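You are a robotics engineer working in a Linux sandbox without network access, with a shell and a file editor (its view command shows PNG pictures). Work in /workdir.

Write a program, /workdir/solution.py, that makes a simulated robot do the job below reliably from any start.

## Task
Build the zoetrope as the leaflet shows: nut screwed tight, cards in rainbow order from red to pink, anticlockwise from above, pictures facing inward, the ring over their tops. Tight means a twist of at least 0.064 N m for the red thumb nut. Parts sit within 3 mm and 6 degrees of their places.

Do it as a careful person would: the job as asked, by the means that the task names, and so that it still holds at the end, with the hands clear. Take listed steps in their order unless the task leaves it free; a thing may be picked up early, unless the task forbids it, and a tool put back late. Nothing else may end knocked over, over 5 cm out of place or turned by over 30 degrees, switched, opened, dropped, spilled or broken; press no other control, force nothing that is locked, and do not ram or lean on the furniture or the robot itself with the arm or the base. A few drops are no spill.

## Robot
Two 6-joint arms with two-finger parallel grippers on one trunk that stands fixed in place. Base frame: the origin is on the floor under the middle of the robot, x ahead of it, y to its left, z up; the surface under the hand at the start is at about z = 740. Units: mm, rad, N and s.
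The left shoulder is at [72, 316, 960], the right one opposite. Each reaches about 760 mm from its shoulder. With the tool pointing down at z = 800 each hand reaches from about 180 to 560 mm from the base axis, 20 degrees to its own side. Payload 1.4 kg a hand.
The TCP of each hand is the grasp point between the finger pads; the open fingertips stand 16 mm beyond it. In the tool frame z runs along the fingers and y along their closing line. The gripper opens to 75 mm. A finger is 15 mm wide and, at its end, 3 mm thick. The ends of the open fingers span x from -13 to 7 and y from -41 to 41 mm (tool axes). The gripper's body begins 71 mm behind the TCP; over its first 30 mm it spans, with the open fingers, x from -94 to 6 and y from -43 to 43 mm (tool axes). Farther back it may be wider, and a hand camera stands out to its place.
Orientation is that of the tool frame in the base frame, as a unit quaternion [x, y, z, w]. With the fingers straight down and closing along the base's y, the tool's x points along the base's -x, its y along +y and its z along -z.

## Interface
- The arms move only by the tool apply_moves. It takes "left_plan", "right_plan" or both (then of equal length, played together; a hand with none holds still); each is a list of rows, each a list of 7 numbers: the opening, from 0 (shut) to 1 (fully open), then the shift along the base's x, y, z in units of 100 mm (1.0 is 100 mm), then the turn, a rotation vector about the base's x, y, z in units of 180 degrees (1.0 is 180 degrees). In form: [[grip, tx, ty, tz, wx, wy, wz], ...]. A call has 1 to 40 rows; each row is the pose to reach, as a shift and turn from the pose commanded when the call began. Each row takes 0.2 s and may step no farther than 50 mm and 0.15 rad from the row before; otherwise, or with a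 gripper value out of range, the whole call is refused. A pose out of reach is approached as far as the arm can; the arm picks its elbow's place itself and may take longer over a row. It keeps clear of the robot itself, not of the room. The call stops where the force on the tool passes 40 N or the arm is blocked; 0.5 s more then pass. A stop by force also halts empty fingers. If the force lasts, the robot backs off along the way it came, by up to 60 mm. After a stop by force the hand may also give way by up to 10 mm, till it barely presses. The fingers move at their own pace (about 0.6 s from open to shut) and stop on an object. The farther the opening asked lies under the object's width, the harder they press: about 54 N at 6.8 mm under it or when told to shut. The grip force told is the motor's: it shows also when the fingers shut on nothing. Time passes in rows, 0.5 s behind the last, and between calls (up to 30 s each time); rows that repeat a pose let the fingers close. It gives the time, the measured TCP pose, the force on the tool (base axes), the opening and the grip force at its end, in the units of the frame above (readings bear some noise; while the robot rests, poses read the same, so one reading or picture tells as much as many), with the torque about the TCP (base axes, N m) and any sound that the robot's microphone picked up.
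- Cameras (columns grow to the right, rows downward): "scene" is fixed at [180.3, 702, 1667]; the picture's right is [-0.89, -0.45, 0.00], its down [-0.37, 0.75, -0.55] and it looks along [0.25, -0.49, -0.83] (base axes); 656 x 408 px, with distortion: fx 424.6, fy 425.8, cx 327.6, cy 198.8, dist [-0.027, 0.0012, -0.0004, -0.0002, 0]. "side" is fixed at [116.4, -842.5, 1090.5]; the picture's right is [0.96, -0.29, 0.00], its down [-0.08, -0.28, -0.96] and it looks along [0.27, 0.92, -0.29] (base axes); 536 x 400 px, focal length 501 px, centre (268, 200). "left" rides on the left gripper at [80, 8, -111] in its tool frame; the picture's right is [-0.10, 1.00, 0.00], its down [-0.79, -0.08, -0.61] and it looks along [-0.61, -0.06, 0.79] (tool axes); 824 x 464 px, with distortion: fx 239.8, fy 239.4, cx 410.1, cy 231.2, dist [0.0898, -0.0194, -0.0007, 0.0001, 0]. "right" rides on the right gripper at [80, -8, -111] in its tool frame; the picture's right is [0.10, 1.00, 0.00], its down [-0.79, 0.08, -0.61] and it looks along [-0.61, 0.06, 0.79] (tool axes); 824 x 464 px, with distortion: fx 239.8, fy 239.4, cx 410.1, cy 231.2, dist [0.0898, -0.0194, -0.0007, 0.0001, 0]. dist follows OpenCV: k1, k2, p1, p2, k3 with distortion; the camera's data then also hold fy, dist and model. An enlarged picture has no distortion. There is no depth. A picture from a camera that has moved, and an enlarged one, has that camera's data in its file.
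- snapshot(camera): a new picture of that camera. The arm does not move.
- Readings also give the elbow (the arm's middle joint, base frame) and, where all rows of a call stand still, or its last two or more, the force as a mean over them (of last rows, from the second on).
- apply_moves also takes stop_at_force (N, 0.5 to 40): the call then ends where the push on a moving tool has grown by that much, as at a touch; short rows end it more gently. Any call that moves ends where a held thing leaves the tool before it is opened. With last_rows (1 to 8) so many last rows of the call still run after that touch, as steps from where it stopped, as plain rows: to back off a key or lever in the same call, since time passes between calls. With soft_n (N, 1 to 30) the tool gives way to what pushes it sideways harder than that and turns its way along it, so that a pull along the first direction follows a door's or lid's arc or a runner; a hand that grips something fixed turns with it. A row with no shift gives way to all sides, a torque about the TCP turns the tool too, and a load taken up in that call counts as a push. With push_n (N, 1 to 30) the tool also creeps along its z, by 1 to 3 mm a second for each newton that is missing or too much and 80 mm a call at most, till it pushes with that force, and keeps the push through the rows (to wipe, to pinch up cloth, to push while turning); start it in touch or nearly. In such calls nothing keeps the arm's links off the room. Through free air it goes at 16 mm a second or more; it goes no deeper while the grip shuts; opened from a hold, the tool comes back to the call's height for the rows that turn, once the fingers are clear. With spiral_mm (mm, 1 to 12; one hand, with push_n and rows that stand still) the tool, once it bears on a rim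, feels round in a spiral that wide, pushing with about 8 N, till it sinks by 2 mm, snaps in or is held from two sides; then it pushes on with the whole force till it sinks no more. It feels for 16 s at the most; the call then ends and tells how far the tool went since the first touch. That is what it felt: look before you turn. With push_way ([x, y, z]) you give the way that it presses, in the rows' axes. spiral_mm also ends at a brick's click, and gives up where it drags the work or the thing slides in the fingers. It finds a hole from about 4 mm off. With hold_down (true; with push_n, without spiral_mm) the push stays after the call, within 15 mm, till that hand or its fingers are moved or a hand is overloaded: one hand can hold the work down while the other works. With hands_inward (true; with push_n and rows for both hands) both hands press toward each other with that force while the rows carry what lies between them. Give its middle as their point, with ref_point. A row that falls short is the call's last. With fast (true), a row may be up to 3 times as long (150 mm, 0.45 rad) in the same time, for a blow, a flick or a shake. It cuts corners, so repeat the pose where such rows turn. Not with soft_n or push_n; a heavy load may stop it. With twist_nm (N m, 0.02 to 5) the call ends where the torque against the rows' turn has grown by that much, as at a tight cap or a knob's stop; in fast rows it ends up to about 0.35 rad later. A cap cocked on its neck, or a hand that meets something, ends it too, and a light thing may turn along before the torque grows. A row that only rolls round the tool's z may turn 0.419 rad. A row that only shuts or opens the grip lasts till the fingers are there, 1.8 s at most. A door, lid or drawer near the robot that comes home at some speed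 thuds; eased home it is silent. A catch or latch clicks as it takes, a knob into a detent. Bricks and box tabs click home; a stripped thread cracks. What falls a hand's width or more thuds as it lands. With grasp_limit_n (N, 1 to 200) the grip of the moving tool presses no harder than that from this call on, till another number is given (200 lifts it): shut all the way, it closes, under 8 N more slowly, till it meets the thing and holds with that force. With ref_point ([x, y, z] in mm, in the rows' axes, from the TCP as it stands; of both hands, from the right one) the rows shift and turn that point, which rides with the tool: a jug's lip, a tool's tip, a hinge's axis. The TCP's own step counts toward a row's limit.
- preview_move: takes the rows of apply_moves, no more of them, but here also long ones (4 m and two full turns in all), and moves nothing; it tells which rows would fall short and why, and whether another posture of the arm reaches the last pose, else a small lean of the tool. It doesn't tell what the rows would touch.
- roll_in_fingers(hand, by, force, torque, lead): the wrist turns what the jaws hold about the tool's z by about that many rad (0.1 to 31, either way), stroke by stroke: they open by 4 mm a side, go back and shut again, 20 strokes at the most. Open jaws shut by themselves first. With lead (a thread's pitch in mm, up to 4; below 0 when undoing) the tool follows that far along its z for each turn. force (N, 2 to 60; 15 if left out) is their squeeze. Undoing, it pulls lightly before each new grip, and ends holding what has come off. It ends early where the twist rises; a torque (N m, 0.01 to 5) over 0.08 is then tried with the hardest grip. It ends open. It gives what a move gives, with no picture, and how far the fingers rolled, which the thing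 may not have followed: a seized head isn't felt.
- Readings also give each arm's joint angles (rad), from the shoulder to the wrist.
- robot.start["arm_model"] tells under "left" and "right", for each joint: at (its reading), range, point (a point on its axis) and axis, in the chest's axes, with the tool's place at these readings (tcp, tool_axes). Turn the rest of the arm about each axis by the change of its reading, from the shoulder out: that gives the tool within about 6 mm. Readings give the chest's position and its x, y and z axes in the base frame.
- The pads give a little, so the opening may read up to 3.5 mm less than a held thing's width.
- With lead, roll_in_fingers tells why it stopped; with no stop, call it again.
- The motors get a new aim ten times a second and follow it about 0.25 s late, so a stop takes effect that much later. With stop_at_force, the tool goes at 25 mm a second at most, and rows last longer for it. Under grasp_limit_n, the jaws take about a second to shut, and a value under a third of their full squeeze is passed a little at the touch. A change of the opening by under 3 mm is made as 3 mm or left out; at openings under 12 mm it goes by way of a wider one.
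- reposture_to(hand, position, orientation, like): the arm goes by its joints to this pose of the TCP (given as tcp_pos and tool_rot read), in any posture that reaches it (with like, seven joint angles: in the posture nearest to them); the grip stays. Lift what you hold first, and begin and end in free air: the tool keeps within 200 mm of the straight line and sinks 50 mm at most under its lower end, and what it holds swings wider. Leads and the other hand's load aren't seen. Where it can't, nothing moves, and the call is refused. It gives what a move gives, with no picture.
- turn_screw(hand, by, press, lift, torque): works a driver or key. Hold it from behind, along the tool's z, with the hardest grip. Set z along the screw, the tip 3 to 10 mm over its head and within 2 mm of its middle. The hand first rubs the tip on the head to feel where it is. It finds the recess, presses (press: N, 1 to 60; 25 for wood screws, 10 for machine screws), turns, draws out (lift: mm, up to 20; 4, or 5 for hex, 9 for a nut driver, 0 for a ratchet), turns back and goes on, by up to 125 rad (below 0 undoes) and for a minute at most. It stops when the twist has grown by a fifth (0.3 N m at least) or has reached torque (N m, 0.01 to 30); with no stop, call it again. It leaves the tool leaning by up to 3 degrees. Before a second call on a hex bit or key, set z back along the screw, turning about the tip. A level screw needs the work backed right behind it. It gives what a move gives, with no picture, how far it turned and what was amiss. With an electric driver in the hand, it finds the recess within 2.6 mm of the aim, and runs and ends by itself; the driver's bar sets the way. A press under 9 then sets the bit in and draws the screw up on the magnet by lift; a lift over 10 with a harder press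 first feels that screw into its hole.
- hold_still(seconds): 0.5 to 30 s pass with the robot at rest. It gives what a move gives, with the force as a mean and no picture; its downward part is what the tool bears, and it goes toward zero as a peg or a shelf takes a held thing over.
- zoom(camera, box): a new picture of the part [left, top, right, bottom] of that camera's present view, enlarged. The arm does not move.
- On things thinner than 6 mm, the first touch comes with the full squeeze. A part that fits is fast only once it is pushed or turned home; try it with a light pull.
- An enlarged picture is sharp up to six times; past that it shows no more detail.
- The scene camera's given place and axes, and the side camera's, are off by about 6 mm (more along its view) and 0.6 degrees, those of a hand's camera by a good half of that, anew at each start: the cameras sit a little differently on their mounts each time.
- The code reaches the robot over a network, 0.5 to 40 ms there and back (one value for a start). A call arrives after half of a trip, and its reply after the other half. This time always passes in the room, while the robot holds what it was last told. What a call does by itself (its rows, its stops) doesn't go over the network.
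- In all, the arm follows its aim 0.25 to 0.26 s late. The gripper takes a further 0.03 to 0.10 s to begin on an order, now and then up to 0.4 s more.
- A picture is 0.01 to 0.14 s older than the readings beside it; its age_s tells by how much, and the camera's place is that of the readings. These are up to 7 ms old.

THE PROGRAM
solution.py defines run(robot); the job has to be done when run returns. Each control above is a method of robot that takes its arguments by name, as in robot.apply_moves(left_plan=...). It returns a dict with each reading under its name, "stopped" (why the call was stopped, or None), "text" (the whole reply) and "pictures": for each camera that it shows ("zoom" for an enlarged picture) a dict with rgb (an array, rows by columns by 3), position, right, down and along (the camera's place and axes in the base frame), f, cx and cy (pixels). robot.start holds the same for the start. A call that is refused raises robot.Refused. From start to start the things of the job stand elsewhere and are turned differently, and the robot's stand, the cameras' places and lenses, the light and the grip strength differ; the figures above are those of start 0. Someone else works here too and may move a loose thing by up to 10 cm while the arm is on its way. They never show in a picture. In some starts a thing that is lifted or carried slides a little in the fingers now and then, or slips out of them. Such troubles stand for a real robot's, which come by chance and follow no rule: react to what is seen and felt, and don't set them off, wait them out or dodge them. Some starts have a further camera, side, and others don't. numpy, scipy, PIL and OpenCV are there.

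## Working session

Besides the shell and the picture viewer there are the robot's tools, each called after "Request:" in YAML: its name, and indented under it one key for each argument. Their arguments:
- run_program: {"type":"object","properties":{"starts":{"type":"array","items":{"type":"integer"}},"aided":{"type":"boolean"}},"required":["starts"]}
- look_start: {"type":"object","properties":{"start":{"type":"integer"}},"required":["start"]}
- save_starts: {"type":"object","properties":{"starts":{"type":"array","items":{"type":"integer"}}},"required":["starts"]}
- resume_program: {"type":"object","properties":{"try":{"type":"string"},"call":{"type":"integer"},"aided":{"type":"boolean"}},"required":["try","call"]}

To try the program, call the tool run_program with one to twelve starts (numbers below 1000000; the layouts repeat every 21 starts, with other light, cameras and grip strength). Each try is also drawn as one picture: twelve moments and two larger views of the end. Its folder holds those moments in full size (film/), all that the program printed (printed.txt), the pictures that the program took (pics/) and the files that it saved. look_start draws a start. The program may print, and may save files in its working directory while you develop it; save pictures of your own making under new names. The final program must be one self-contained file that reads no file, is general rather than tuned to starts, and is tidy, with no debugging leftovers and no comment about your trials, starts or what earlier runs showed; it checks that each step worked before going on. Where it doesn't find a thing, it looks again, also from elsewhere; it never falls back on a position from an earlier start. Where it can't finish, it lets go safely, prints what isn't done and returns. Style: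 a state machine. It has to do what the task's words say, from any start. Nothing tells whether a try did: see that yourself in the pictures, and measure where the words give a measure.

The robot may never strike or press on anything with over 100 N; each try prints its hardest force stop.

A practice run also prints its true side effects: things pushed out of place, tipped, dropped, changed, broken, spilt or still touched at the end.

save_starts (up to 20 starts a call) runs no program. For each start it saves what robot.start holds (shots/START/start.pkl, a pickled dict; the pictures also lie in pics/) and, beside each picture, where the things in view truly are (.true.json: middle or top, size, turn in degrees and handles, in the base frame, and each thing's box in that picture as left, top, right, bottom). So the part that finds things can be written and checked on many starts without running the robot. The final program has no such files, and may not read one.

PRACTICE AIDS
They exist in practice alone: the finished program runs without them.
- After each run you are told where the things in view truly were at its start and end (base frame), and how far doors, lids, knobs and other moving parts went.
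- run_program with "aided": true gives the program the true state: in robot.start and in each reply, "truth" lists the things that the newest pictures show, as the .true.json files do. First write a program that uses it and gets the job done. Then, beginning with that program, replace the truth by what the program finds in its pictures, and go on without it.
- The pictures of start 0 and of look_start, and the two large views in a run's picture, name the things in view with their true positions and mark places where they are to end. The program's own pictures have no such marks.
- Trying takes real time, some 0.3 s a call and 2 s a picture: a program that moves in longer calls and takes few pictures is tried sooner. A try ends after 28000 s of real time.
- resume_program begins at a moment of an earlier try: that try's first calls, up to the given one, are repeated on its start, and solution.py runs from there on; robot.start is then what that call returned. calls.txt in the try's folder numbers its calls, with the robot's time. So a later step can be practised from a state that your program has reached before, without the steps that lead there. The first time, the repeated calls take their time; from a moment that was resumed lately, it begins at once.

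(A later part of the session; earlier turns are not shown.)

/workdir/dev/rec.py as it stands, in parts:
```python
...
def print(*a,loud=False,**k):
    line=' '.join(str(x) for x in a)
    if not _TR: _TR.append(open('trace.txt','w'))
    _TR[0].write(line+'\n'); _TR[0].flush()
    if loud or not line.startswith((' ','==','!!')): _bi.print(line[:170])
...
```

Request:
run_program:
  starts: [126,127,128,129,130,131]

```text
start 126: the program ran to its end; ended at 948 s after 767 calls; force stops 0; side effects: none; picture: runs/054_start126/film.png
truly, at the start (base frame, mm): spindle stand middle [438.0, 203.0, 797.0], turned 95.0 degrees; brass collar middle [349.0, 91.0, 746.0], turned 175.0 degrees; brass collar middle [573.0, 270.0, 746.0], turned 45.0 degrees; slotted turntable middle [531.0, -40.0, 760.0], turned -79.0 degrees; red picture card middle [380.0, 351.0, 788.0], turned 106.0 degrees; orange picture card middle [533.0, 417.0, 788.0], turned 98.0 degrees; yellow picture card middle [344.0, 478.0, 788.0], turned 106.0 degrees; green picture card middle [516.0, 547.0, 788.0], turned 98.0 degrees; teal picture card middle [542.0, 351.0, 788.0], turned 98.0 degrees; blue picture card middle [326.0, 541.0, 788.0], turned 106.0 degrees; purple picture card middle [524.0, 482.0, 788.0], turned 98.0 degrees; pink picture card middle [362.0, 414.0, 788.0], turned 106.0 degrees; black rim ring middle [381.0, -277.0, 748.0], turned 42.0 degrees; red thumb nut middle [542.0, 161.0, 747.0], turned 49.0 degrees; card rack middle [355.0, 446.0, 749.0], turned -74.0 degrees; card rack middle [530.0, 450.0, 749.0], turned -82.0 degrees
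truly, at the end (base frame, mm): spindle stand middle [370.0, 89.0, 797.0], turned 57.0 degrees; brass collar middle [370.0, 89.0, 786.0], turned 167.0 degrees; brass collar middle [371.0, 89.0, 838.0], turned -1.0 degrees; slotted turntable middle [370.0, 89.0, 812.0], turned -75.0 degrees; red picture card middle [429.0, 56.0, 838.0], turned 60.0 degrees; orange picture card middle [436.0, 107.0, 838.0], turned 105.0 degrees; yellow picture card middle [404.0, 148.0, 838.0], turned 150.0 degrees; green picture card middle [353.0, 155.0, 838.0], turned -165.0 degrees; teal picture card middle [312.0, 123.0, 838.0], turned -120.0 degrees; blue picture card middle [305.0, 72.0, 838.0], turned -75.0 degrees; purple picture card middle [336.0, 31.0, 838.0], turned -30.0 degrees; pink picture card middle [388.0, 23.0, 838.0], turned 15.0 degrees; black rim ring middle [372.0, 89.0, 877.0], turned 31.0 degrees; red thumb nut middle [370.0, 89.0, 852.0], turned -1.0 degrees; card rack middle [353.0, 446.0, 749.0], turned -74.0 degrees; card rack middle [529.0, 449.0, 749.0], turned -83.0 degrees
mount_collar: the stand has been moved
The zoetrope is built.

start 127: the program ran to its end; ended at 960 s after 714 calls; force stops 0; side effects: none; picture: runs/054_start127/film.png
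truly, at the start (base frame, mm): spindle stand middle [552.0, 119.0, 797.0], turned 177.0 degrees; brass collar middle [624.0, -33.0, 746.0], turned -93.0 degrees; brass collar middle [414.0, 134.0, 746.0], turned -162.0 degrees; slotted turntable middle [481.0, -64.0, 760.0], turned -73.0 degrees; red picture card middle [347.0, 228.0, 788.0], turned 75.0 degrees; orange picture card middle [566.0, 310.0, 788.0], turned 119.0 degrees; yellow picture card middle [380.0, 356.0, 788.0], turned 75.0 degrees; green picture card middle [503.0, 426.0, 788.0], turned 119.0 degrees; teal picture card middle [598.0, 252.0, 788.0], turned 119.0 degrees; blue picture card middle [397.0, 420.0, 788.0], turned 75.0 degrees; purple picture card middle [535.0, 368.0, 788.0], turned 119.0 degrees; pink picture card middle [364.0, 292.0, 788.0], turned 75.0 degrees; black rim ring middle [420.0, -278.0, 748.0], turned -87.0 degrees; red thumb nut middle [335.0, 28.0, 747.0], turned -167.0 degrees; card rack middle [373.0, 324.0, 749.0], turned -105.0 degrees
truly, at the end (base frame, mm): spindle stand middle [377.0, 1.0, 797.0], turned 145.0 degrees; brass collar middle [377.0, 1.0, 838.0], turned 78.0 degrees; brass collar middle [377.0, 1.0, 786.0], turned 169.0 degrees; slotted turntable middle [377.0, 1.0, 812.0], turned 89.0 degrees; red picture card middle [378.0, 69.0, 838.0], turned 179.0 degrees; orange picture card middle [330.0, 50.0, 838.0], turned -136.0 degrees; yellow picture card middle [309.0, 2.0, 838.0], turned -91.0 degrees; green picture card middle [329.0, -46.0, 838.0], turned -46.0 degrees; teal picture card middle [376.0, -67.0, 838.0], turned -1.0 degrees; blue picture card middle [425.0, -47.0, 838.0], turned 44.0 degrees; purple picture card middle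 [445.0, 0.0, 838.0], turned 89.0 degrees; pink picture card middle [426.0, 49.0, 838.0], turned 134.0 degrees; black rim ring middle [377.0, 1.0, 877.0], turned -67.0 degrees; red thumb nut middle [377.0, 1.0, 852.0], turned 165.0 degrees; card rack middle [374.0, 324.0, 749.0], turned -104.0 degrees; card rack middle [551.0, 339.0, 749.0], turned -62.0 degrees
The zoetrope is built.

start 128: the program ran to its end; ended at 925 s after 737 calls; force stops 0; side effects: none; picture: runs/054_start128/film.png
truly, at the start (base frame, mm): spindle stand middle [543.0, 139.0, 797.0], turned -139.0 degrees; brass collar middle [462.0, 300.0, 746.0], turned 103.0 degrees; brass collar middle [326.0, 187.0, 746.0], turned 147.0 degrees; slotted turntable middle [517.0, -122.0, 760.0], turned -99.0 degrees; red picture card middle [316.0, 268.0, 788.0], turned 96.0 degrees; orange picture card middle [585.0, 361.0, 788.0], turned 94.0 degrees; yellow picture card middle [302.0, 400.0, 788.0], turned 96.0 degrees; green picture card middle [576.0, 493.0, 788.0], turned 94.0 degrees; teal picture card middle [590.0, 296.0, 788.0], turned 94.0 degrees; blue picture card middle [294.0, 465.0, 788.0], turned 96.0 degrees; purple picture card middle [581.0, 427.0, 788.0], turned 94.0 degrees; pink picture card middle [309.0, 334.0, 788.0], turned 96.0 degrees; black rim ring middle [397.0, -369.0, 748.0], turned 84.0 degrees; red thumb nut middle [384.0, 130.0, 747.0], turned 161.0 degrees; card rack middle [307.0, 367.0, 749.0], turned -84.0 degrees; card rack middle [585.0, 394.0, 749.0], turned -86.0 degrees
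truly, at the end (base frame, mm): spindle stand middle [377.0, 27.0, 797.0], turned 164.0 degrees; brass collar middle [377.0, 27.0, 838.0], turned 56.0 degrees; brass collar middle [377.0, 27.0, 786.0], turned 94.0 degrees; slotted turntable middle [377.0, 28.0, 812.0], turned -82.0 degrees; red picture card middle [443.0, 38.0, 838.0], turned 98.0 degrees; orange picture card middle [416.0, 82.0, 838.0], turned 143.0 degrees; yellow picture card middle [367.0, 95.0, 838.0], turned -171.0 degrees; green picture card middle [322.0, 68.0, 838.0], turned -127.0 degrees; teal picture card middle [310.0, 18.0, 838.0], turned -81.0 degrees; blue picture card middle [336.0, -26.0, 838.0], turned -37.0 degrees; purple picture card middle [387.0, -40.0, 838.0], turned 9.0 degrees; pink picture card middle [431.0, -12.0, 838.0], turned 53.0 degrees; black rim ring middle [377.0, 27.0, 877.0], turned 122.0 degrees; red thumb nut middle [377.0, 27.0, 852.0], turned 113.0 degrees; card rack middle [306.0, 367.0, 749.0], turned -84.0 degrees; rinsing cup middle [525.0, -710.0, 765.0], turned -90.0 degrees
The zoetrope is built.

start 129: the program ran to its end; ended at 1030 s after 800 calls; force stops 0; side effects: none; picture: runs/054_start129/film.png
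truly, at the start (base frame, mm): spindle stand middle [525.0, 26.0, 797.0], turned 99.0 degrees; brass collar middle [683.0, 13.0, 746.0], turned -36.0 degrees; brass collar middle [658.0, 218.0, 746.0], turned -36.0 degrees; slotted turntable middle [470.0, -177.0, 760.0], turned -84.0 degrees; red picture card middle [336.0, 231.0, 788.0], turned 90.0 degrees; orange picture card middle [459.0, 272.0, 788.0], turned 90.0 degrees; yellow picture card middle [337.0, 363.0, 788.0], turned 90.0 degrees; green picture card middle [460.0, 404.0, 788.0], turned 90.0 degrees; teal picture card middle [458.0, 206.0, 788.0], turned 90.0 degrees; blue picture card middle [337.0, 429.0, 788.0], turned 90.0 degrees; purple picture card middle [459.0, 338.0, 788.0], turned 90.0 degrees; pink picture card middle [336.0, 297.0, 788.0], turned 90.0 degrees; black rim ring middle [516.0, -404.0, 748.0], turned -66.0 degrees; red thumb nut middle [560.0, 218.0, 747.0], turned -175.0 degrees; card rack middle [338.0, 330.0, 749.0], turned -90.0 degrees; card rack middle [460.0, 305.0, 749.0], turned -90.0 degrees
truly, at the end (base frame, mm): spindle stand middle [363.0, 35.0, 797.0], turned 87.0 degrees; brass collar middle [363.0, 35.0, 786.0], turned -53.0 degrees; brass collar middle [363.0, 35.0, 838.0], turned -53.0 degrees; slotted turntable middle [363.0, 35.0, 812.0], turned -64.0 degrees; red picture card middle [341.0, -29.0, 838.0], turned -19.0 degrees; orange picture card middle [393.0, -26.0, 838.0], turned 26.0 degrees; yellow picture card middle [427.0, 14.0, 838.0], turned 71.0 degrees; green picture card middle [424.0, 66.0, 838.0], turned 116.0 degrees; teal picture card middle [385.0, 100.0, 838.0], turned 161.0 degrees; blue picture card middle [333.0, 96.0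, 838.0], turned -154.0 degrees; purple picture card middle [300.0, 57.0, 838.0], turned -109.0 degrees; pink picture card middle [302.0, 6.0, 838.0], turned -64.0 degrees; black rim ring middle [364.0, 35.0, 877.0], turned -46.0 degrees; red thumb nut middle [363.0, 35.0, 852.0], turned 111.0 degrees; card rack middle [338.0, 330.0, 749.0], turned -91.0 degrees; card rack middle [460.0, 305.0, 749.0], turned -91.0 degrees
The zoetrope is built.

start 130: the program ran to its end; ended at 927 s after 682 calls; force stops 0; side effects: none; picture: runs/054_start130/film.png
truly, at the start (base frame, mm): spindle stand middle [499.0, 79.0, 797.0], turned -165.0 degrees; brass collar middle [412.0, -41.0, 746.0], turned 136.0 degrees; brass collar middle [380.0, 177.0, 746.0], turned -74.0 degrees; slotted turntable middle [650.0, -125.0, 760.0], turned -89.0 degrees; red picture card middle [406.0, 253.0, 788.0], turned 86.0 degrees; orange picture card middle [595.0, 299.0, 788.0], turned 89.0 degrees; yellow picture card middle [416.0, 385.0, 788.0], turned 86.0 degrees; green picture card middle [598.0, 431.0, 788.0], turned 89.0 degrees; teal picture card middle [594.0, 233.0, 788.0], turned 89.0 degrees; blue picture card middle [421.0, 450.0, 788.0], turned 86.0 degrees; purple picture card middle [597.0, 365.0, 788.0], turned 89.0 degrees; pink picture card middle [411.0, 319.0, 788.0], turned 86.0 degrees; black rim ring middle [445.0, -344.0, 748.0], turned 65.0 degrees; red thumb nut middle [515.0, -67.0, 747.0], turned 57.0 degrees; card rack middle [415.0, 352.0, 749.0], turned -94.0 degrees
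truly, at the end (base frame, mm): spindle stand middle [411.0, 87.0, 797.0], turned 159.0 degrees; brass collar middle [411.0, 87.0, 838.0], turned 176.0 degrees; brass collar middle [411.0, 87.0, 786.0], turned -115.0 degrees; slotted turntable middle [411.0, 87.0, 812.0], turned -30.0 degrees; red picture card middle [476.0, 105.0, 838.0], turned 105.0 degrees; orange picture card middle [445.0, 146.0, 838.0], turned 150.0 degrees; yellow picture card middle [394.0, 153.0, 838.0], turned -165.0 degrees; green picture card middle [353.0, 122.0, 838.0], turned -120.0 degrees; teal picture card middle [345.0, 70.0, 838.0], turned -75.0 degrees; blue picture card middle [377.0, 29.0, 838.0], turned -30.0 degrees; purple picture card middle [428.0, 22.0, 838.0], turned 15.0 degrees; pink picture card middle [470.0, 54.0, 838.0], turned 60.0 degrees; black rim ring middle [410.0, 88.0, 877.0], turned 60.0 degrees; red thumb nut middle [411.0, 87.0, 852.0], turned 31.0 degrees; card rack middle [415.0, 352.0, 749.0], turned -95.0 degrees; card rack middle [585.0, 334.0, 749.0], turned -91.0 degrees
The zoetrope is built.

start 131: the program ran to its end; ended at 1008 s after 769 calls; force stops 0; side effects: none; picture: runs/054_start131/film.png
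truly, at the start (base frame, mm): spindle stand middle [450.0, 196.0, 797.0], turned 158.0 degrees; brass collar middle [350.0, -11.0, 746.0], turned 118.0 degrees; brass collar middle [667.0, 42.0, 746.0], turned 88.0 degrees; slotted turntable middle [565.0, -75.0, 760.0], turned -90.0 degrees; red picture card middle [396.0, 329.0, 788.0], turned 92.0 degrees; orange picture card middle [517.0, 407.0, 788.0], turned 85.0 degrees; yellow picture card middle [391.0, 461.0, 788.0], turned 92.0 degrees; green picture card middle [530.0, 538.0, 788.0], turned 85.0 degrees; teal picture card middle [511.0, 341.0, 788.0], turned 85.0 degrees; blue picture card middle [388.0, 527.0, 788.0], turned 92.0 degrees; purple picture card middle [524.0, 472.0, 788.0], turned 85.0 degrees; pink picture card middle [393.0, 395.0, 788.0], turned 92.0 degrees; black rim ring middle [433.0, -308.0, 748.0], turned -108.0 degrees; red thumb nut middle [366.0, -69.0, 747.0], turned -59.0 degrees; card rack middle [393.0, 428.0, 749.0], turned -88.0 degrees; card rack middle [522.0, 439.0, 749.0], turned -95.0 degrees
truly, at the end (base frame, mm): spindle stand middle [372.0, 78.0, 797.0], turned 118.0 degrees; brass collar middle [372.0, 78.0, 786.0], turned -136.0 degrees; brass collar middle [372.0, 79.0, 838.0], turned 48.0 degrees; slotted turntable middle [372.0, 79.0, 812.0], turned -88.0 degrees; red picture card middle [439.0, 82.0, 838.0], turned 92.0 degrees; orange picture card middle [417.0, 129.0, 838.0], turned 137.0 degrees; yellow picture card middle [369.0, 147.0, 838.0], turned -177.0 degrees; green picture card middle [322.0, 125.0, 838.0], turned -133.0 degrees; teal picture card middle [305.0, 76.0, 838.0], turned -88.0 degrees; blue picture card middle [327.0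, 30.0, 838.0], turned -43.0 degrees; purple picture card middle [375.0, 11.0, 838.0], turned 2.0 degrees; pink picture card middle [422.0, 34.0, 838.0], turned 47.0 degrees; black rim ring middle [372.0, 79.0, 877.0], turned -179.0 degrees; red thumb nut middle [372.0, 78.0, 852.0], turned -3.0 degrees; card rack middle [393.0, 428.0, 749.0], turned -88.0 degrees; card rack middle [522.0, 439.0, 749.0], turned -95.0 degrees
fit_ring: the ring has slid in the fingers
The zoetrope is built.
```

```bash
cd /workdir && cmp solution.py tmp/final_v12.py; ls runs/054_start128 runs/054_start128/film; for s in 126 127 128 129 130 131; do echo $s; cat runs/054_start$s/printed.txt; done
```

```text
runs/054_start128:
calls.txt
film
film.png
pics
printed.txt
solution.py

runs/054_start128/film:
00_0s.png
01_40s.png
02_81s.png
03_119s.png
04_158s.png
05_225s.png
06_285s.png
07_407s.png
08_504s.png
09_699s.png
10_819s.png
11_925s.png
126
mount_collar: the stand has been moved
The zoetrope is built.
127
The zoetrope is built.
128
The zoetrope is built.
129
The zoetrope is built.
130
The zoetrope is built.
131
fit_ring: the ring has slid in the fingers
The zoetrope is built.
```

View /workdir/runs/054_start128/film.png

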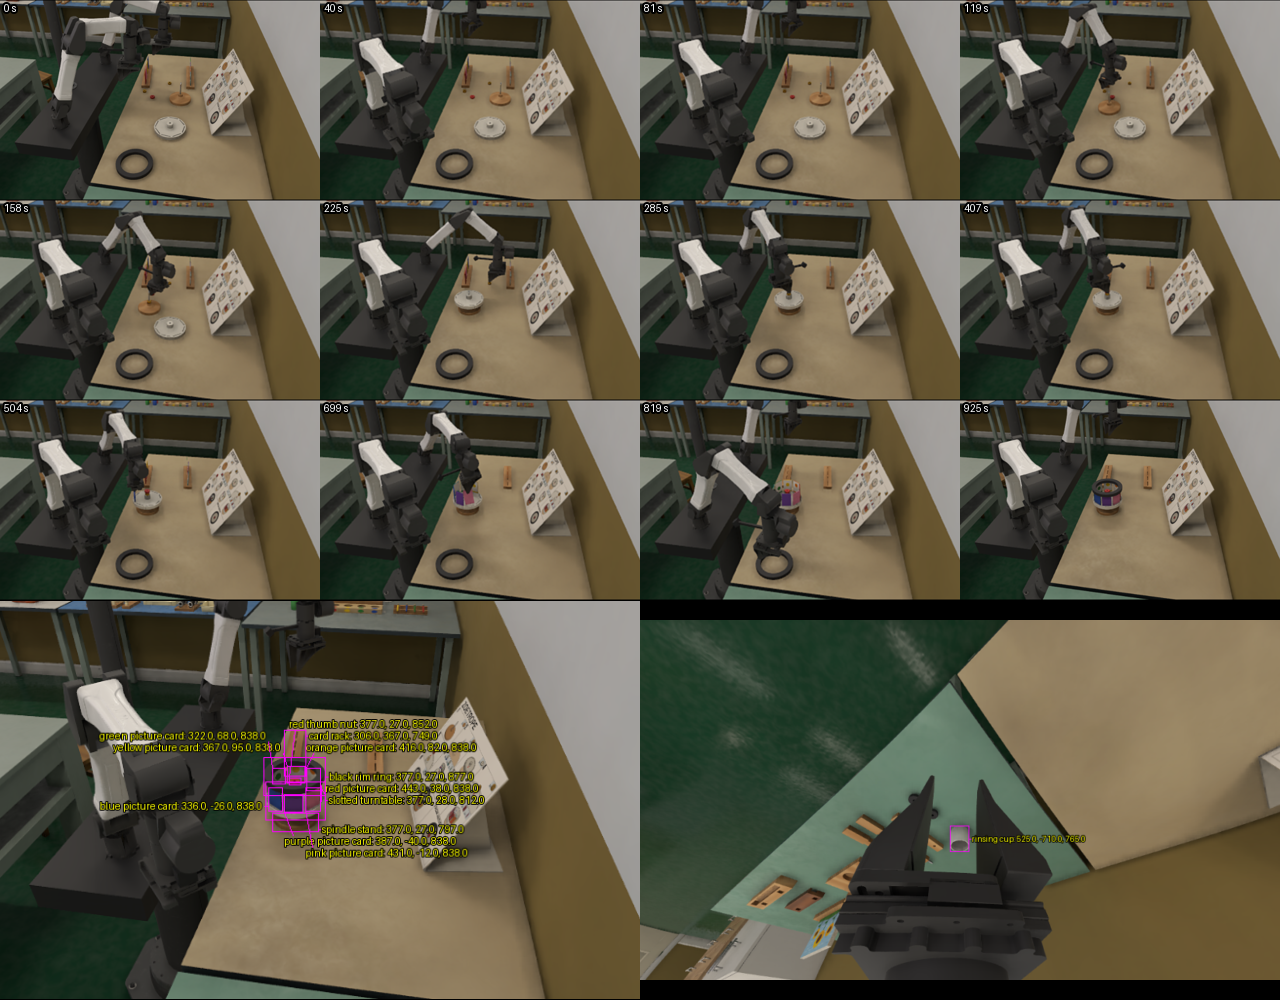

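View /workdir/runs/054_start126/film.png

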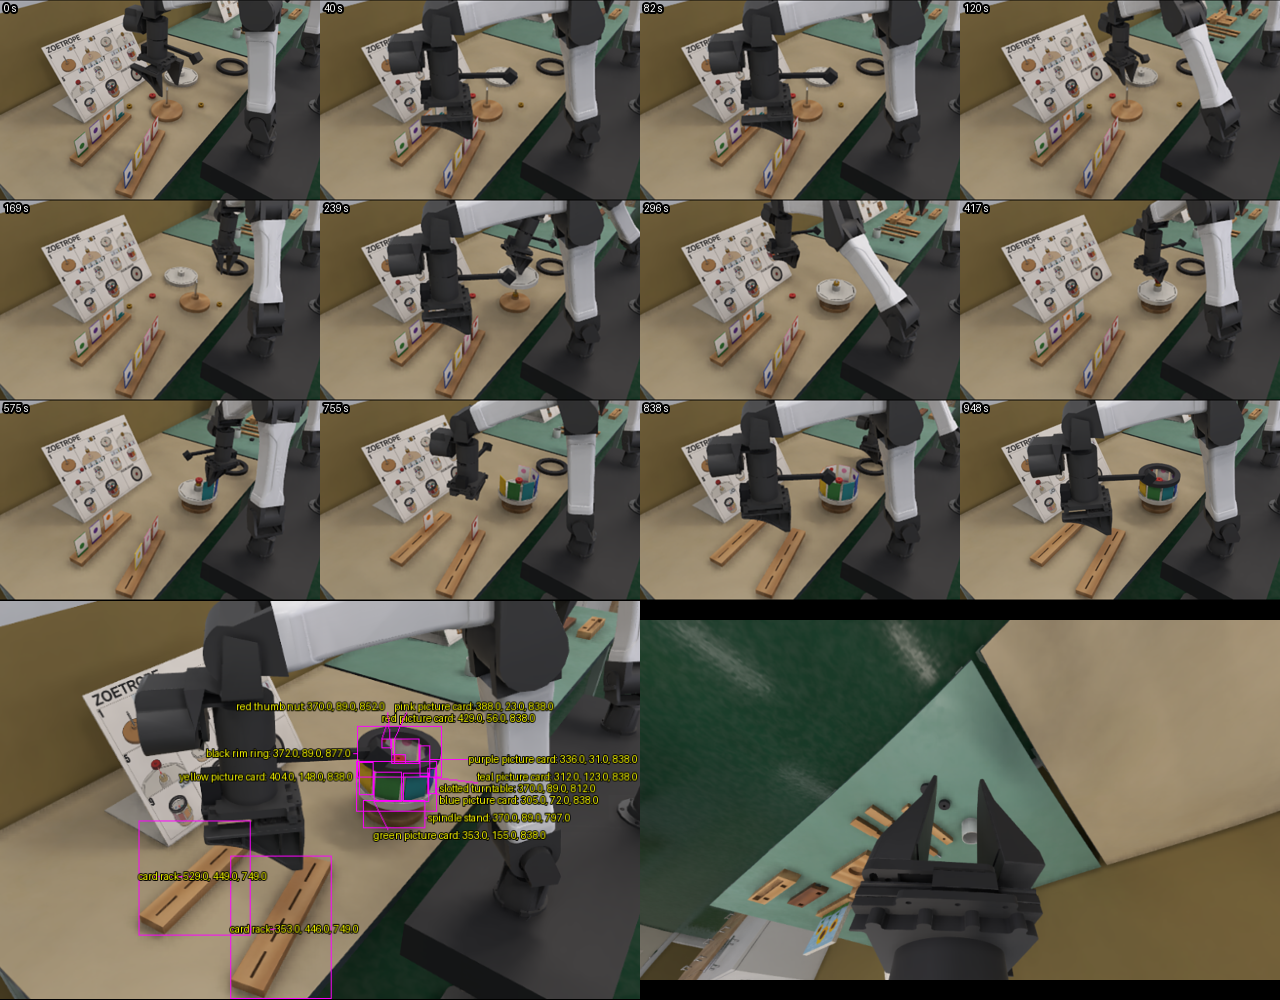

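```bash
cd /workdir && python3 -c "
from PIL import Image
a=Image.open('runs/054_start128/film/00_0s.png').convert('RGB'); b=Image.open('runs/054_start128/film/11_925s.png').convert('RGB'); print(a.size)
w,h=a.size; box=(int(w*.38),int(h*.22),int(w*.72),int(h*.62))
o=Image.new('RGB',(1400,660))
o.paste(a.crop(box).resize((700,int(700*(box[3]-box[1])/(box[2]-box[0])))),(0,0)); o.paste(b.crop(box).resize((700,int(700*(box[3]-box[1])/(box[2]-box[0])))),(700,0))
o.save('tmp/cmp128.png')"
```

```text
(640, 400)
```

View /workdir/tmp/cmp128.png

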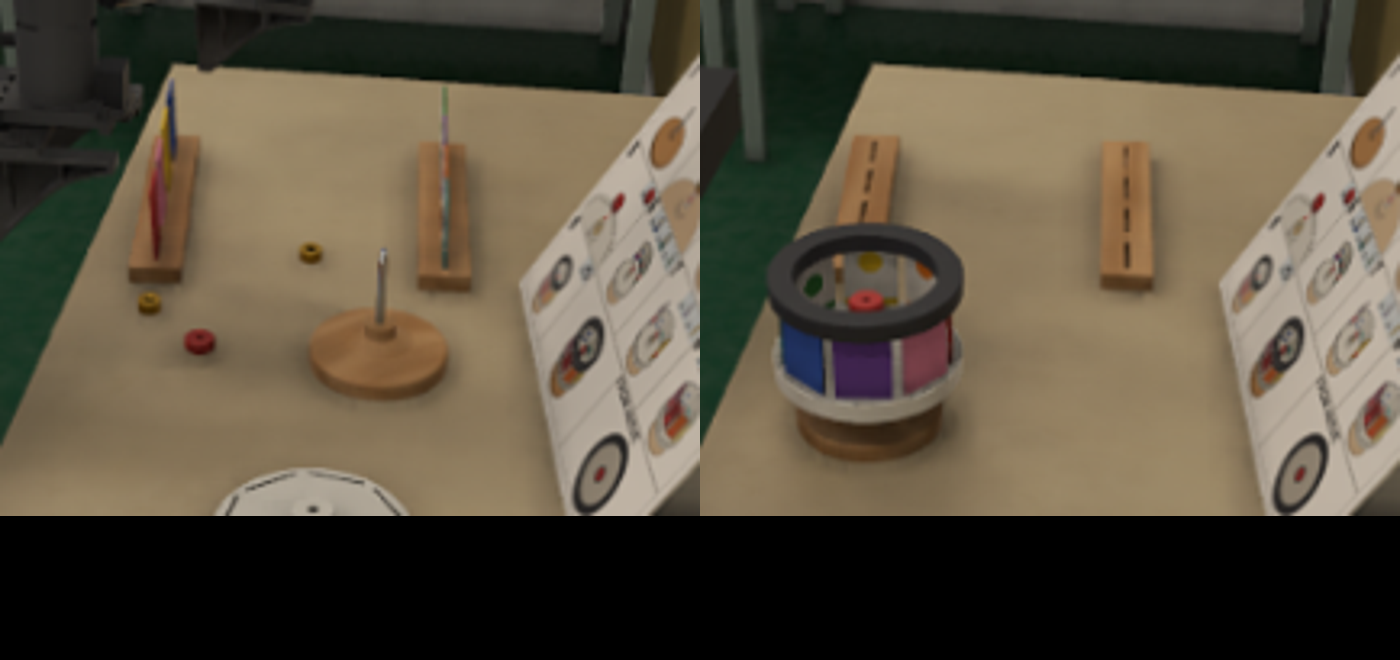

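Request:
run_program:
  starts: [132,133,134,135,136,137]

```text
start 132: the program ran to its end; ended at 855 s after 639 calls; force stops 0; side effects: none; picture: runs/055_start132/film.png
truly, at the start (base frame, mm): spindle stand middle [521.0, 53.0, 797.0], turned -99.0 degrees; brass collar middle [383.0, 201.0, 746.0], turned 81.0 degrees; brass collar middle [676.0, -275.0, 746.0], turned 158.0 degrees; slotted turntable middle [559.0, -115.0, 760.0], turned -89.0 degrees; red picture card middle [464.0, 314.0, 788.0], turned 108.0 degrees; orange picture card middle [561.0, 323.0, 788.0], turned 94.0 degrees; yellow picture card middle [424.0, 440.0, 788.0], turned 108.0 degrees; green picture card middle [551.0, 455.0, 788.0], turned 94.0 degrees; teal picture card middle [566.0, 258.0, 788.0], turned 94.0 degrees; blue picture card middle [404.0, 503.0, 788.0], turned 108.0 degrees; purple picture card middle [556.0, 389.0, 788.0], turned 94.0 degrees; pink picture card middle [444.0, 377.0, 788.0], turned 108.0 degrees; black rim ring middle [475.0, -351.0, 748.0], turned 4.0 degrees; red thumb nut middle [415.0, 77.0, 747.0], turned -90.0 degrees; card rack middle [435.0, 409.0, 749.0], turned -72.0 degrees; card rack middle [560.0, 356.0, 749.0], turned -86.0 degrees
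truly, at the end (base frame, mm): spindle stand middle [414.0, 60.0, 797.0], turned -108.0 degrees; brass collar middle [414.0, 60.0, 786.0], turned 67.0 degrees; brass collar middle [414.0, 60.0, 838.0], turned -132.0 degrees; slotted turntable middle [414.0, 61.0, 812.0], turned -37.0 degrees; red picture card middle [468.0, 20.0, 838.0], turned 53.0 degrees; orange picture card middle [481.0, 70.0, 838.0], turned 98.0 degrees; yellow picture card middle [454.0, 114.0, 838.0], turned 143.0 degrees; green picture card middle [404.0, 128.0, 838.0], turned -172.0 degrees; teal picture card middle [360.0, 101.0, 838.0], turned -127.0 degrees; blue picture card middle [346.0, 51.0, 838.0], turned -82.0 degrees; purple picture card middle [373.0, 7.0, 838.0], turned -37.0 degrees; pink picture card middle [423.0, -6.0, 838.0], turned 8.0 degrees; black rim ring middle [413.0, 61.0, 877.0], turned -4.0 degrees; red thumb nut middle [414.0, 60.0, 852.0], turned -93.0 degrees; card rack middle [434.0, 409.0, 749.0], turned -72.0 degrees; card rack middle [562.0, 356.0, 749.0], turned -86.0 degrees
The zoetrope is built.

start 133: the program ran to its end; ended at 980 s after 695 calls; force stops 0; side effects: none; picture: runs/055_start133/film.png
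truly, at the start (base frame, mm): spindle stand middle [496.0, 147.0, 797.0], turned -180.0 degrees; brass collar middle [460.0, 301.0, 746.0], turned 131.0 degrees; brass collar middle [632.0, -70.0, 746.0], turned -106.0 degrees; slotted turntable middle [673.0, 116.0, 760.0], turned -173.0 degrees; red picture card middle [405.0, 385.0, 788.0], turned 85.0 degrees; orange picture card middle [580.0, 464.0, 788.0], turned 118.0 degrees; yellow picture card middle [418.0, 516.0, 788.0], turned 85.0 degrees; green picture card middle [519.0, 581.0, 788.0], turned 118.0 degrees; teal picture card middle [610.0, 405.0, 788.0], turned 118.0 degrees; blue picture card middle [424.0, 582.0, 788.0], turned 85.0 degrees; purple picture card middle [549.0, 522.0, 788.0], turned 118.0 degrees; pink picture card middle [412.0, 450.0, 788.0], turned 85.0 degrees; black rim ring middle [473.0, -270.0, 748.0], turned 90.0 degrees; red thumb nut middle [520.0, 38.0, 747.0], turned 53.0 degrees; card rack middle [416.0, 483.0, 749.0], turned -95.0 degrees; card rack middle [566.0, 494.0, 749.0], turned -62.0 degrees
truly, at the end (base frame, mm): spindle stand middle [410.0, 81.0, 797.0], turned 156.0 degrees; brass collar middle [411.0, 81.0, 786.0], turned 89.0 degrees; brass collar middle [410.0, 81.0, 838.0], turned 41.0 degrees; slotted turntable middle [410.0, 81.0, 812.0], turned -78.0 degrees; red picture card middle [344.0, 67.0, 838.0], turned -78.0 degrees; orange picture card middle [373.0, 24.0, 838.0], turned -33.0 degrees; yellow picture card middle [425.0, 15.0, 838.0], turned 12.0 degrees; green picture card middle [467.0, 45.0, 838.0], turned 57.0 degrees; teal picture card middle [477.0, 96.0, 838.0], turned 102.0 degrees; blue picture card middle [447.0, 138.0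, 838.0], turned 147.0 degrees; purple picture card middle [396.0, 148.0, 838.0], turned -168.0 degrees; pink picture card middle [353.0, 118.0, 838.0], turned -123.0 degrees; black rim ring middle [410.0, 81.0, 877.0], turned 75.0 degrees; red thumb nut middle [410.0, 81.0, 852.0], turned 29.0 degrees; card rack middle [415.0, 483.0, 749.0], turned -95.0 degrees; card rack middle [554.0, 485.0, 749.0], turned -71.0 degrees
The zoetrope is built.

start 134: the program ran to its end; ended at 1029 s after 788 calls; force stops 0; side effects: none; picture: runs/055_start134/film.png
truly, at the start (base frame, mm): spindle stand middle [489.0, 120.0, 797.0], turned 77.0 degrees; brass collar middle [656.0, 23.0, 746.0], turned -11.0 degrees; brass collar middle [359.0, -103.0, 746.0], turned -33.0 degrees; slotted turntable middle [477.0, -68.0, 760.0], turned -93.0 degrees; red picture card middle [386.0, 248.0, 788.0], turned 95.0 degrees; orange picture card middle [586.0, 324.0, 788.0], turned 114.0 degrees; yellow picture card middle [376.0, 379.0, 788.0], turned 95.0 degrees; green picture card middle [533.0, 445.0, 788.0], turned 114.0 degrees; teal picture card middle [612.0, 264.0, 788.0], turned 114.0 degrees; blue picture card middle [370.0, 445.0, 788.0], turned 95.0 degrees; purple picture card middle [559.0, 385.0, 788.0], turned 114.0 degrees; pink picture card middle [381.0, 313.0, 788.0], turned 95.0 degrees; black rim ring middle [468.0, -329.0, 748.0], turned 59.0 degrees; red thumb nut middle [452.0, 236.0, 747.0], turned 98.0 degrees; card rack middle [380.0, 346.0, 749.0], turned -85.0 degrees; card rack middle [574.0, 355.0, 749.0], turned -66.0 degrees
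truly, at the end (base frame, mm): spindle stand middle [357.0, 47.0, 797.0], turned 44.0 degrees; brass collar middle [357.0, 47.0, 838.0], turned -1.0 degrees; brass collar middle [357.0, 46.0, 786.0], turned 24.0 degrees; slotted turntable middle [357.0, 47.0, 812.0], turned -45.0 degrees; red picture card middle [405.0, 0.0, 838.0], turned 45.0 degrees; orange picture card middle [424.0, 47.0, 838.0], turned 90.0 degrees; yellow picture card middle [405.0, 95.0, 838.0], turned 135.0 degrees; green picture card middle [358.0, 115.0, 838.0], turned -180.0 degrees; teal picture card middle [310.0, 95.0, 838.0], turned -135.0 degrees; blue picture card middle [290.0, 47.0, 838.0], turned -90.0 degrees; purple picture card middle [309.0, -1.0, 838.0], turned -45.0 degrees; pink picture card middle [358.0, -21.0, 838.0], turned 0.0 degrees; black rim ring middle [358.0, 47.0, 877.0], turned 72.0 degrees; red thumb nut middle [357.0, 47.0, 852.0], turned 111.0 degrees; card rack middle [379.0, 346.0, 749.0], turned -85.0 degrees; card rack middle [561.0, 360.0, 749.0], turned -66.0 degrees
lift_ring: the ring does not sit well in the fingers
fit_ring: the left arm cannot reach along its way
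The zoetrope is built.

start 135: the program ran to its end; ended at 904 s after 677 calls; force stops 0; side effects: none; picture: runs/055_start135/film.png
truly, at the start (base frame, mm): spindle stand middle [465.0, 68.0, 797.0], turned -94.0 degrees; brass collar middle [363.0, 47.0, 746.0], turned -36.0 degrees; brass collar middle [537.0, -49.0, 746.0], turned -118.0 degrees; slotted turntable middle [546.0, -172.0, 760.0], turned -104.0 degrees; red picture card middle [403.0, 228.0, 788.0], turned 89.0 degrees; orange picture card middle [578.0, 303.0, 788.0], turned 114.0 degrees; yellow picture card middle [406.0, 360.0, 788.0], turned 89.0 degrees; green picture card middle [525.0, 424.0, 788.0], turned 114.0 degrees; teal picture card middle [605.0, 243.0, 788.0], turned 114.0 degrees; blue picture card middle [407.0, 426.0, 788.0], turned 89.0 degrees; purple picture card middle [552.0, 364.0, 788.0], turned 114.0 degrees; pink picture card middle [404.0, 294.0, 788.0], turned 89.0 degrees; black rim ring middle [470.0, -358.0, 748.0], turned -93.0 degrees; red thumb nut middle [363.0, -156.0, 747.0], turned -171.0 degrees; card rack middle [407.0, 327.0, 749.0], turned -91.0 degrees; card rack middle [567.0, 334.0, 749.0], turned -66.0 degrees
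truly, at the end (base frame, mm): spindle stand middle [369.0, 40.0, 797.0], turned -127.0 degrees; brass collar middle [369.0, 40.0, 786.0], turned -62.0 degrees; brass collar middle [369.0, 40.0, 838.0], turned -71.0 degrees; slotted turntable middle [369.0, 40.0, 812.0], turned -42.0 degrees; red picture card middle [420.0, -5.0, 838.0], turned 48.0 degrees; orange picture card middle [437.0, 45.0, 838.0], turned 93.0 degrees; yellow picture card middle [414.0, 92.0, 838.0], turned 138.0 degrees; green picture card middle [365.0, 108.0, 838.0], turned -177.0 degrees; teal picture card middle [318.0, 85.0, 838.0], turned -131.0 degrees; blue picture card middle [301.0, 36.0, 838.0], turned -86.0 degrees; purple picture card middle [324.0, -10.0, 838.0], turned -42.0 degrees; pink picture card middle [373.0, -27.0, 838.0], turned 3.0 degrees; black rim ring middle [369.0, 41.0, 877.0], turned -78.0 degrees; red thumb nut middle [369.0, 40.0, 852.0], turned 112.0 degrees; card rack middle [406.0, 327.0, 749.0], turned -91.0 degrees; card rack middle [549.0, 338.0, 749.0], turned -68.0 degrees
The zoetrope is built.

start 136: the program ran to its end; ended at 1684 s after 1932 calls; force stops 0; side effects: none; picture: runs/055_start136/film.png
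truly, at the start (base frame, mm): spindle stand middle [520.0, 128.0, 797.0], turned 21.0 degrees; brass collar middle [599.0, -22.0, 746.0], turned -78.0 degrees; brass collar middle [655.0, -5.0, 746.0], turned 172.0 degrees; slotted turntable middle [459.0, -118.0, 760.0], turned -92.0 degrees; red picture card middle [371.0, 245.0, 788.0], turned 86.0 degrees; orange picture card middle [567.0, 339.0, 788.0], turned 87.0 degrees; yellow picture card middle [382.0, 376.0, 788.0], turned 86.0 degrees; green picture card middle [573.0, 471.0, 788.0], turned 87.0 degrees; teal picture card middle [565.0, 273.0, 788.0], turned 87.0 degrees; blue picture card middle [387.0, 442.0, 788.0], turned 86.0 degrees; purple picture card middle [570.0, 405.0, 788.0], turned 87.0 degrees; pink picture card middle [377.0, 311.0, 788.0], turned 86.0 degrees; black rim ring middle [481.0, -353.0, 748.0], turned -174.0 degrees; red thumb nut middle [474.0, 0.0, 747.0], turned -106.0 degrees; card rack middle [381.0, 343.0, 749.0], turned -94.0 degrees
truly, at the end (base frame, mm): spindle stand middle [372.0, 61.0, 797.0], turned -20.0 degrees; brass collar middle [373.0, 60.0, 786.0], turned -83.0 degrees; brass collar middle [372.0, 61.0, 838.0], turned 155.0 degrees; slotted turntable middle [372.0, 61.0, 812.0], turned -87.0 degrees; red picture card middle [417.0, 111.0, 838.0], turned 138.0 degrees; orange picture card middle [368.0, 128.0, 838.0], turned -177.0 degrees; yellow picture card middle [321.0, 106.0, 838.0], turned -132.0 degrees; green picture card middle [304.0, 57.0, 838.0], turned -87.0 degrees; teal picture card middle [327.0, 10.0, 838.0], turned -42.0 degrees; blue picture card middle [376.0, -7.0, 838.0], turned 3.0 degrees; purple picture card middle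 [423.0, 15.0, 838.0], turned 48.0 degrees; pink picture card middle [440.0, 65.0, 838.0], turned 93.0 degrees; black rim ring middle [418.0, -118.0, 748.0], turned -138.0 degrees; red thumb nut middle [372.0, 61.0, 852.0], turned -156.0 degrees; card rack middle [381.0, 343.0, 749.0], turned -95.0 degrees; card rack middle [563.0, 371.0, 749.0], turned -93.0 degrees
mount_collar: the right arm was stopped: stopped in row 6 (right hand): the held thing left the tool; the commanded pose is now the measured one
fit_ring: the fingers came down on something at the ring
fit_ring: the fingers came down on something at the ring
fit_ring: the ring does not go over the cards
fit_ring: the ring does not go over the cards
fit_ring: the ring does not go over the cards
fit_ring: the ring does not go over the cards
fit_ring: the ring does not go over the cards
fit_ring: the ring does not go over the cards
Not done: the step 'fit_ring' and those after it.

start 137: the program ran to its end; ended at 1216 s after 823 calls; force stops 0; side effects: none; picture: runs/055_start137/film.png
truly, at the start (base frame, mm): spindle stand middle [472.0, 174.0, 797.0], turned -88.0 degrees; brass collar middle [530.0, 41.0, 746.0], turned 34.0 degrees; brass collar middle [585.0, 222.0, 746.0], turned -10.0 degrees; slotted turntable middle [709.0, 27.0, 760.0], turned -10.0 degrees; red picture card middle [460.0, 295.0, 788.0], turned 92.0 degrees; orange picture card middle [699.0, 243.0, 788.0], turned 111.0 degrees; yellow picture card middle [454.0, 427.0, 788.0], turned 92.0 degrees; green picture card middle [651.0, 366.0, 788.0], turned 111.0 degrees; teal picture card middle [722.0, 181.0, 788.0], turned 111.0 degrees; blue picture card middle [451.0, 493.0, 788.0], turned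 92.0 degrees; purple picture card middle [675.0, 305.0, 788.0], turned 111.0 degrees; pink picture card middle [457.0, 361.0, 788.0], turned 92.0 degrees; black rim ring middle [510.0, -320.0, 748.0], turned -170.0 degrees; red thumb nut middle [743.0, -104.0, 747.0], turned 170.0 degrees; card rack middle [457.0, 394.0, 749.0], turned -88.0 degrees
truly, at the end (base frame, mm): spindle stand middle [464.0, 154.0, 797.0], turned -128.0 degrees; brass collar middle [464.0, 154.0, 786.0], turned 6.0 degrees; brass collar middle [464.0, 154.0, 838.0], turned 86.0 degrees; slotted turntable middle [464.0, 154.0, 812.0], turned 37.0 degrees; red picture card middle [518.0, 195.0, 838.0], turned 127.0 degrees; orange picture card middle [473.0, 222.0, 838.0], turned 172.0 degrees; yellow picture card middle [422.0, 208.0, 838.0], turned -143.0 degrees; green picture card middle [396.0, 163.0, 838.0], turned -98.0 degrees; teal picture card middle [409.0, 113.0, 838.0], turned -53.0 degrees; blue picture card middle [454.0, 87.0, 838.0], turned -8.0 degrees; purple picture card middle [504.0, 100.0, 838.0], turned 37.0 degrees; pink picture card middle [530.0, 145.0, 838.0], turned 82.0 degrees; black rim ring middle [464.0, 154.0, 877.0], turned 144.0 degrees; red thumb nut middle [464.0, 154.0, 852.0], turned 133.0 degrees; card rack middle [456.0, 394.0, 749.0], turned -87.0 degrees
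mount_turntable: the left arm was stopped: stopped in row 9 (left hand): the held thing left the tool; the commanded pose is now the measured one
mount_turntable: the left arm was stopped: stopped in row 5 (left hand): the held thing left the tool; the commanded pose is now the measured one
fit_ring: the ring has slid in the fingers
The zoetrope is built.
```

```bash
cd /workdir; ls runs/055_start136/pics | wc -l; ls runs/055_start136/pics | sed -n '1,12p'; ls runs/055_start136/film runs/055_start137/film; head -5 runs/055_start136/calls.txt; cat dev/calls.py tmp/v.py
```

```text
1540
000_left.json
000_left.png
000_right.json
000_right.png
000_scene.json
000_scene.png
000_side.json
000_side.png
004_left.json
004_left.png
005_zoom.json
005_zoom.png
runs/055_start136/film:
00_0s.png
01_51s.png
02_104s.png
03_167s.png
04_280s.png
05_394s.png
06_618s.png
07_810s.png
08_998s.png
09_1229s.png
10_1434s.png
11_1684s.png

runs/055_start137/film:
00_0s.png
01_38s.png
02_89s.png
03_114s.png
04_176s.png
05_257s.png
06_356s.png
07_528s.png
08_760s.png
09_889s.png
10_1070s.png
11_1216s.png
1 3.4 s apply_moves
2 5.8 s apply_moves
3 5.8 s snapshot
4 5.8 s zoom
5 10.6 s apply_moves
import pickle,numpy as np,sys
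np.set_printoptions(precision=1,suppress=True,linewidth=200)
st,log=pickle.load(open('runs/%s/calls.pkl'%sys.argv[1],'rb'))
off=int(sys.argv[4]) if len(sys.argv)>4 else 0
for i in range(int(sys.argv[2])-1-off,min(len(log),int(sys.argv[3])-off)):
    n,kw,r=log[i]
    if n=='apply_moves':
        a='left' if 'left_plan' in kw else 'right'; p=np.array(kw[a+'_plan'])
        print(i+1+off,a[0],len(p),'t%.1f'%r['t'],'cmd',p[-1,1:4]*100,p[-1,4:]*180,'pos',r[a+'_tcp_pos'],'q',(np.array(r[a+'_joint angles'])[[0,1,3,4,5,6]]*57.3),'o',r[a+'_opening'],'F',r[a+'_wrist_force'],(r['stopped'] or '')[:60])
import sys; sys.path.insert(0,'/workdir/dev')
from lite import *
R=Run(sys.argv[1]); ims=[]
for n in [int(x) for x in sys.argv[2].split(',')]:
    im=np.clip(cv2.imread(R.files[n])[...,::-1]*1.3,0,255).astype(np.uint8).copy(); cv2.putText(im,str(n),(5,25),0,0.9,(255,255,0),2); ims.append(im)
tile(ims,int(sys.argv[3]),size=(int(sys.argv[4]),int(sys.argv[4])))
```

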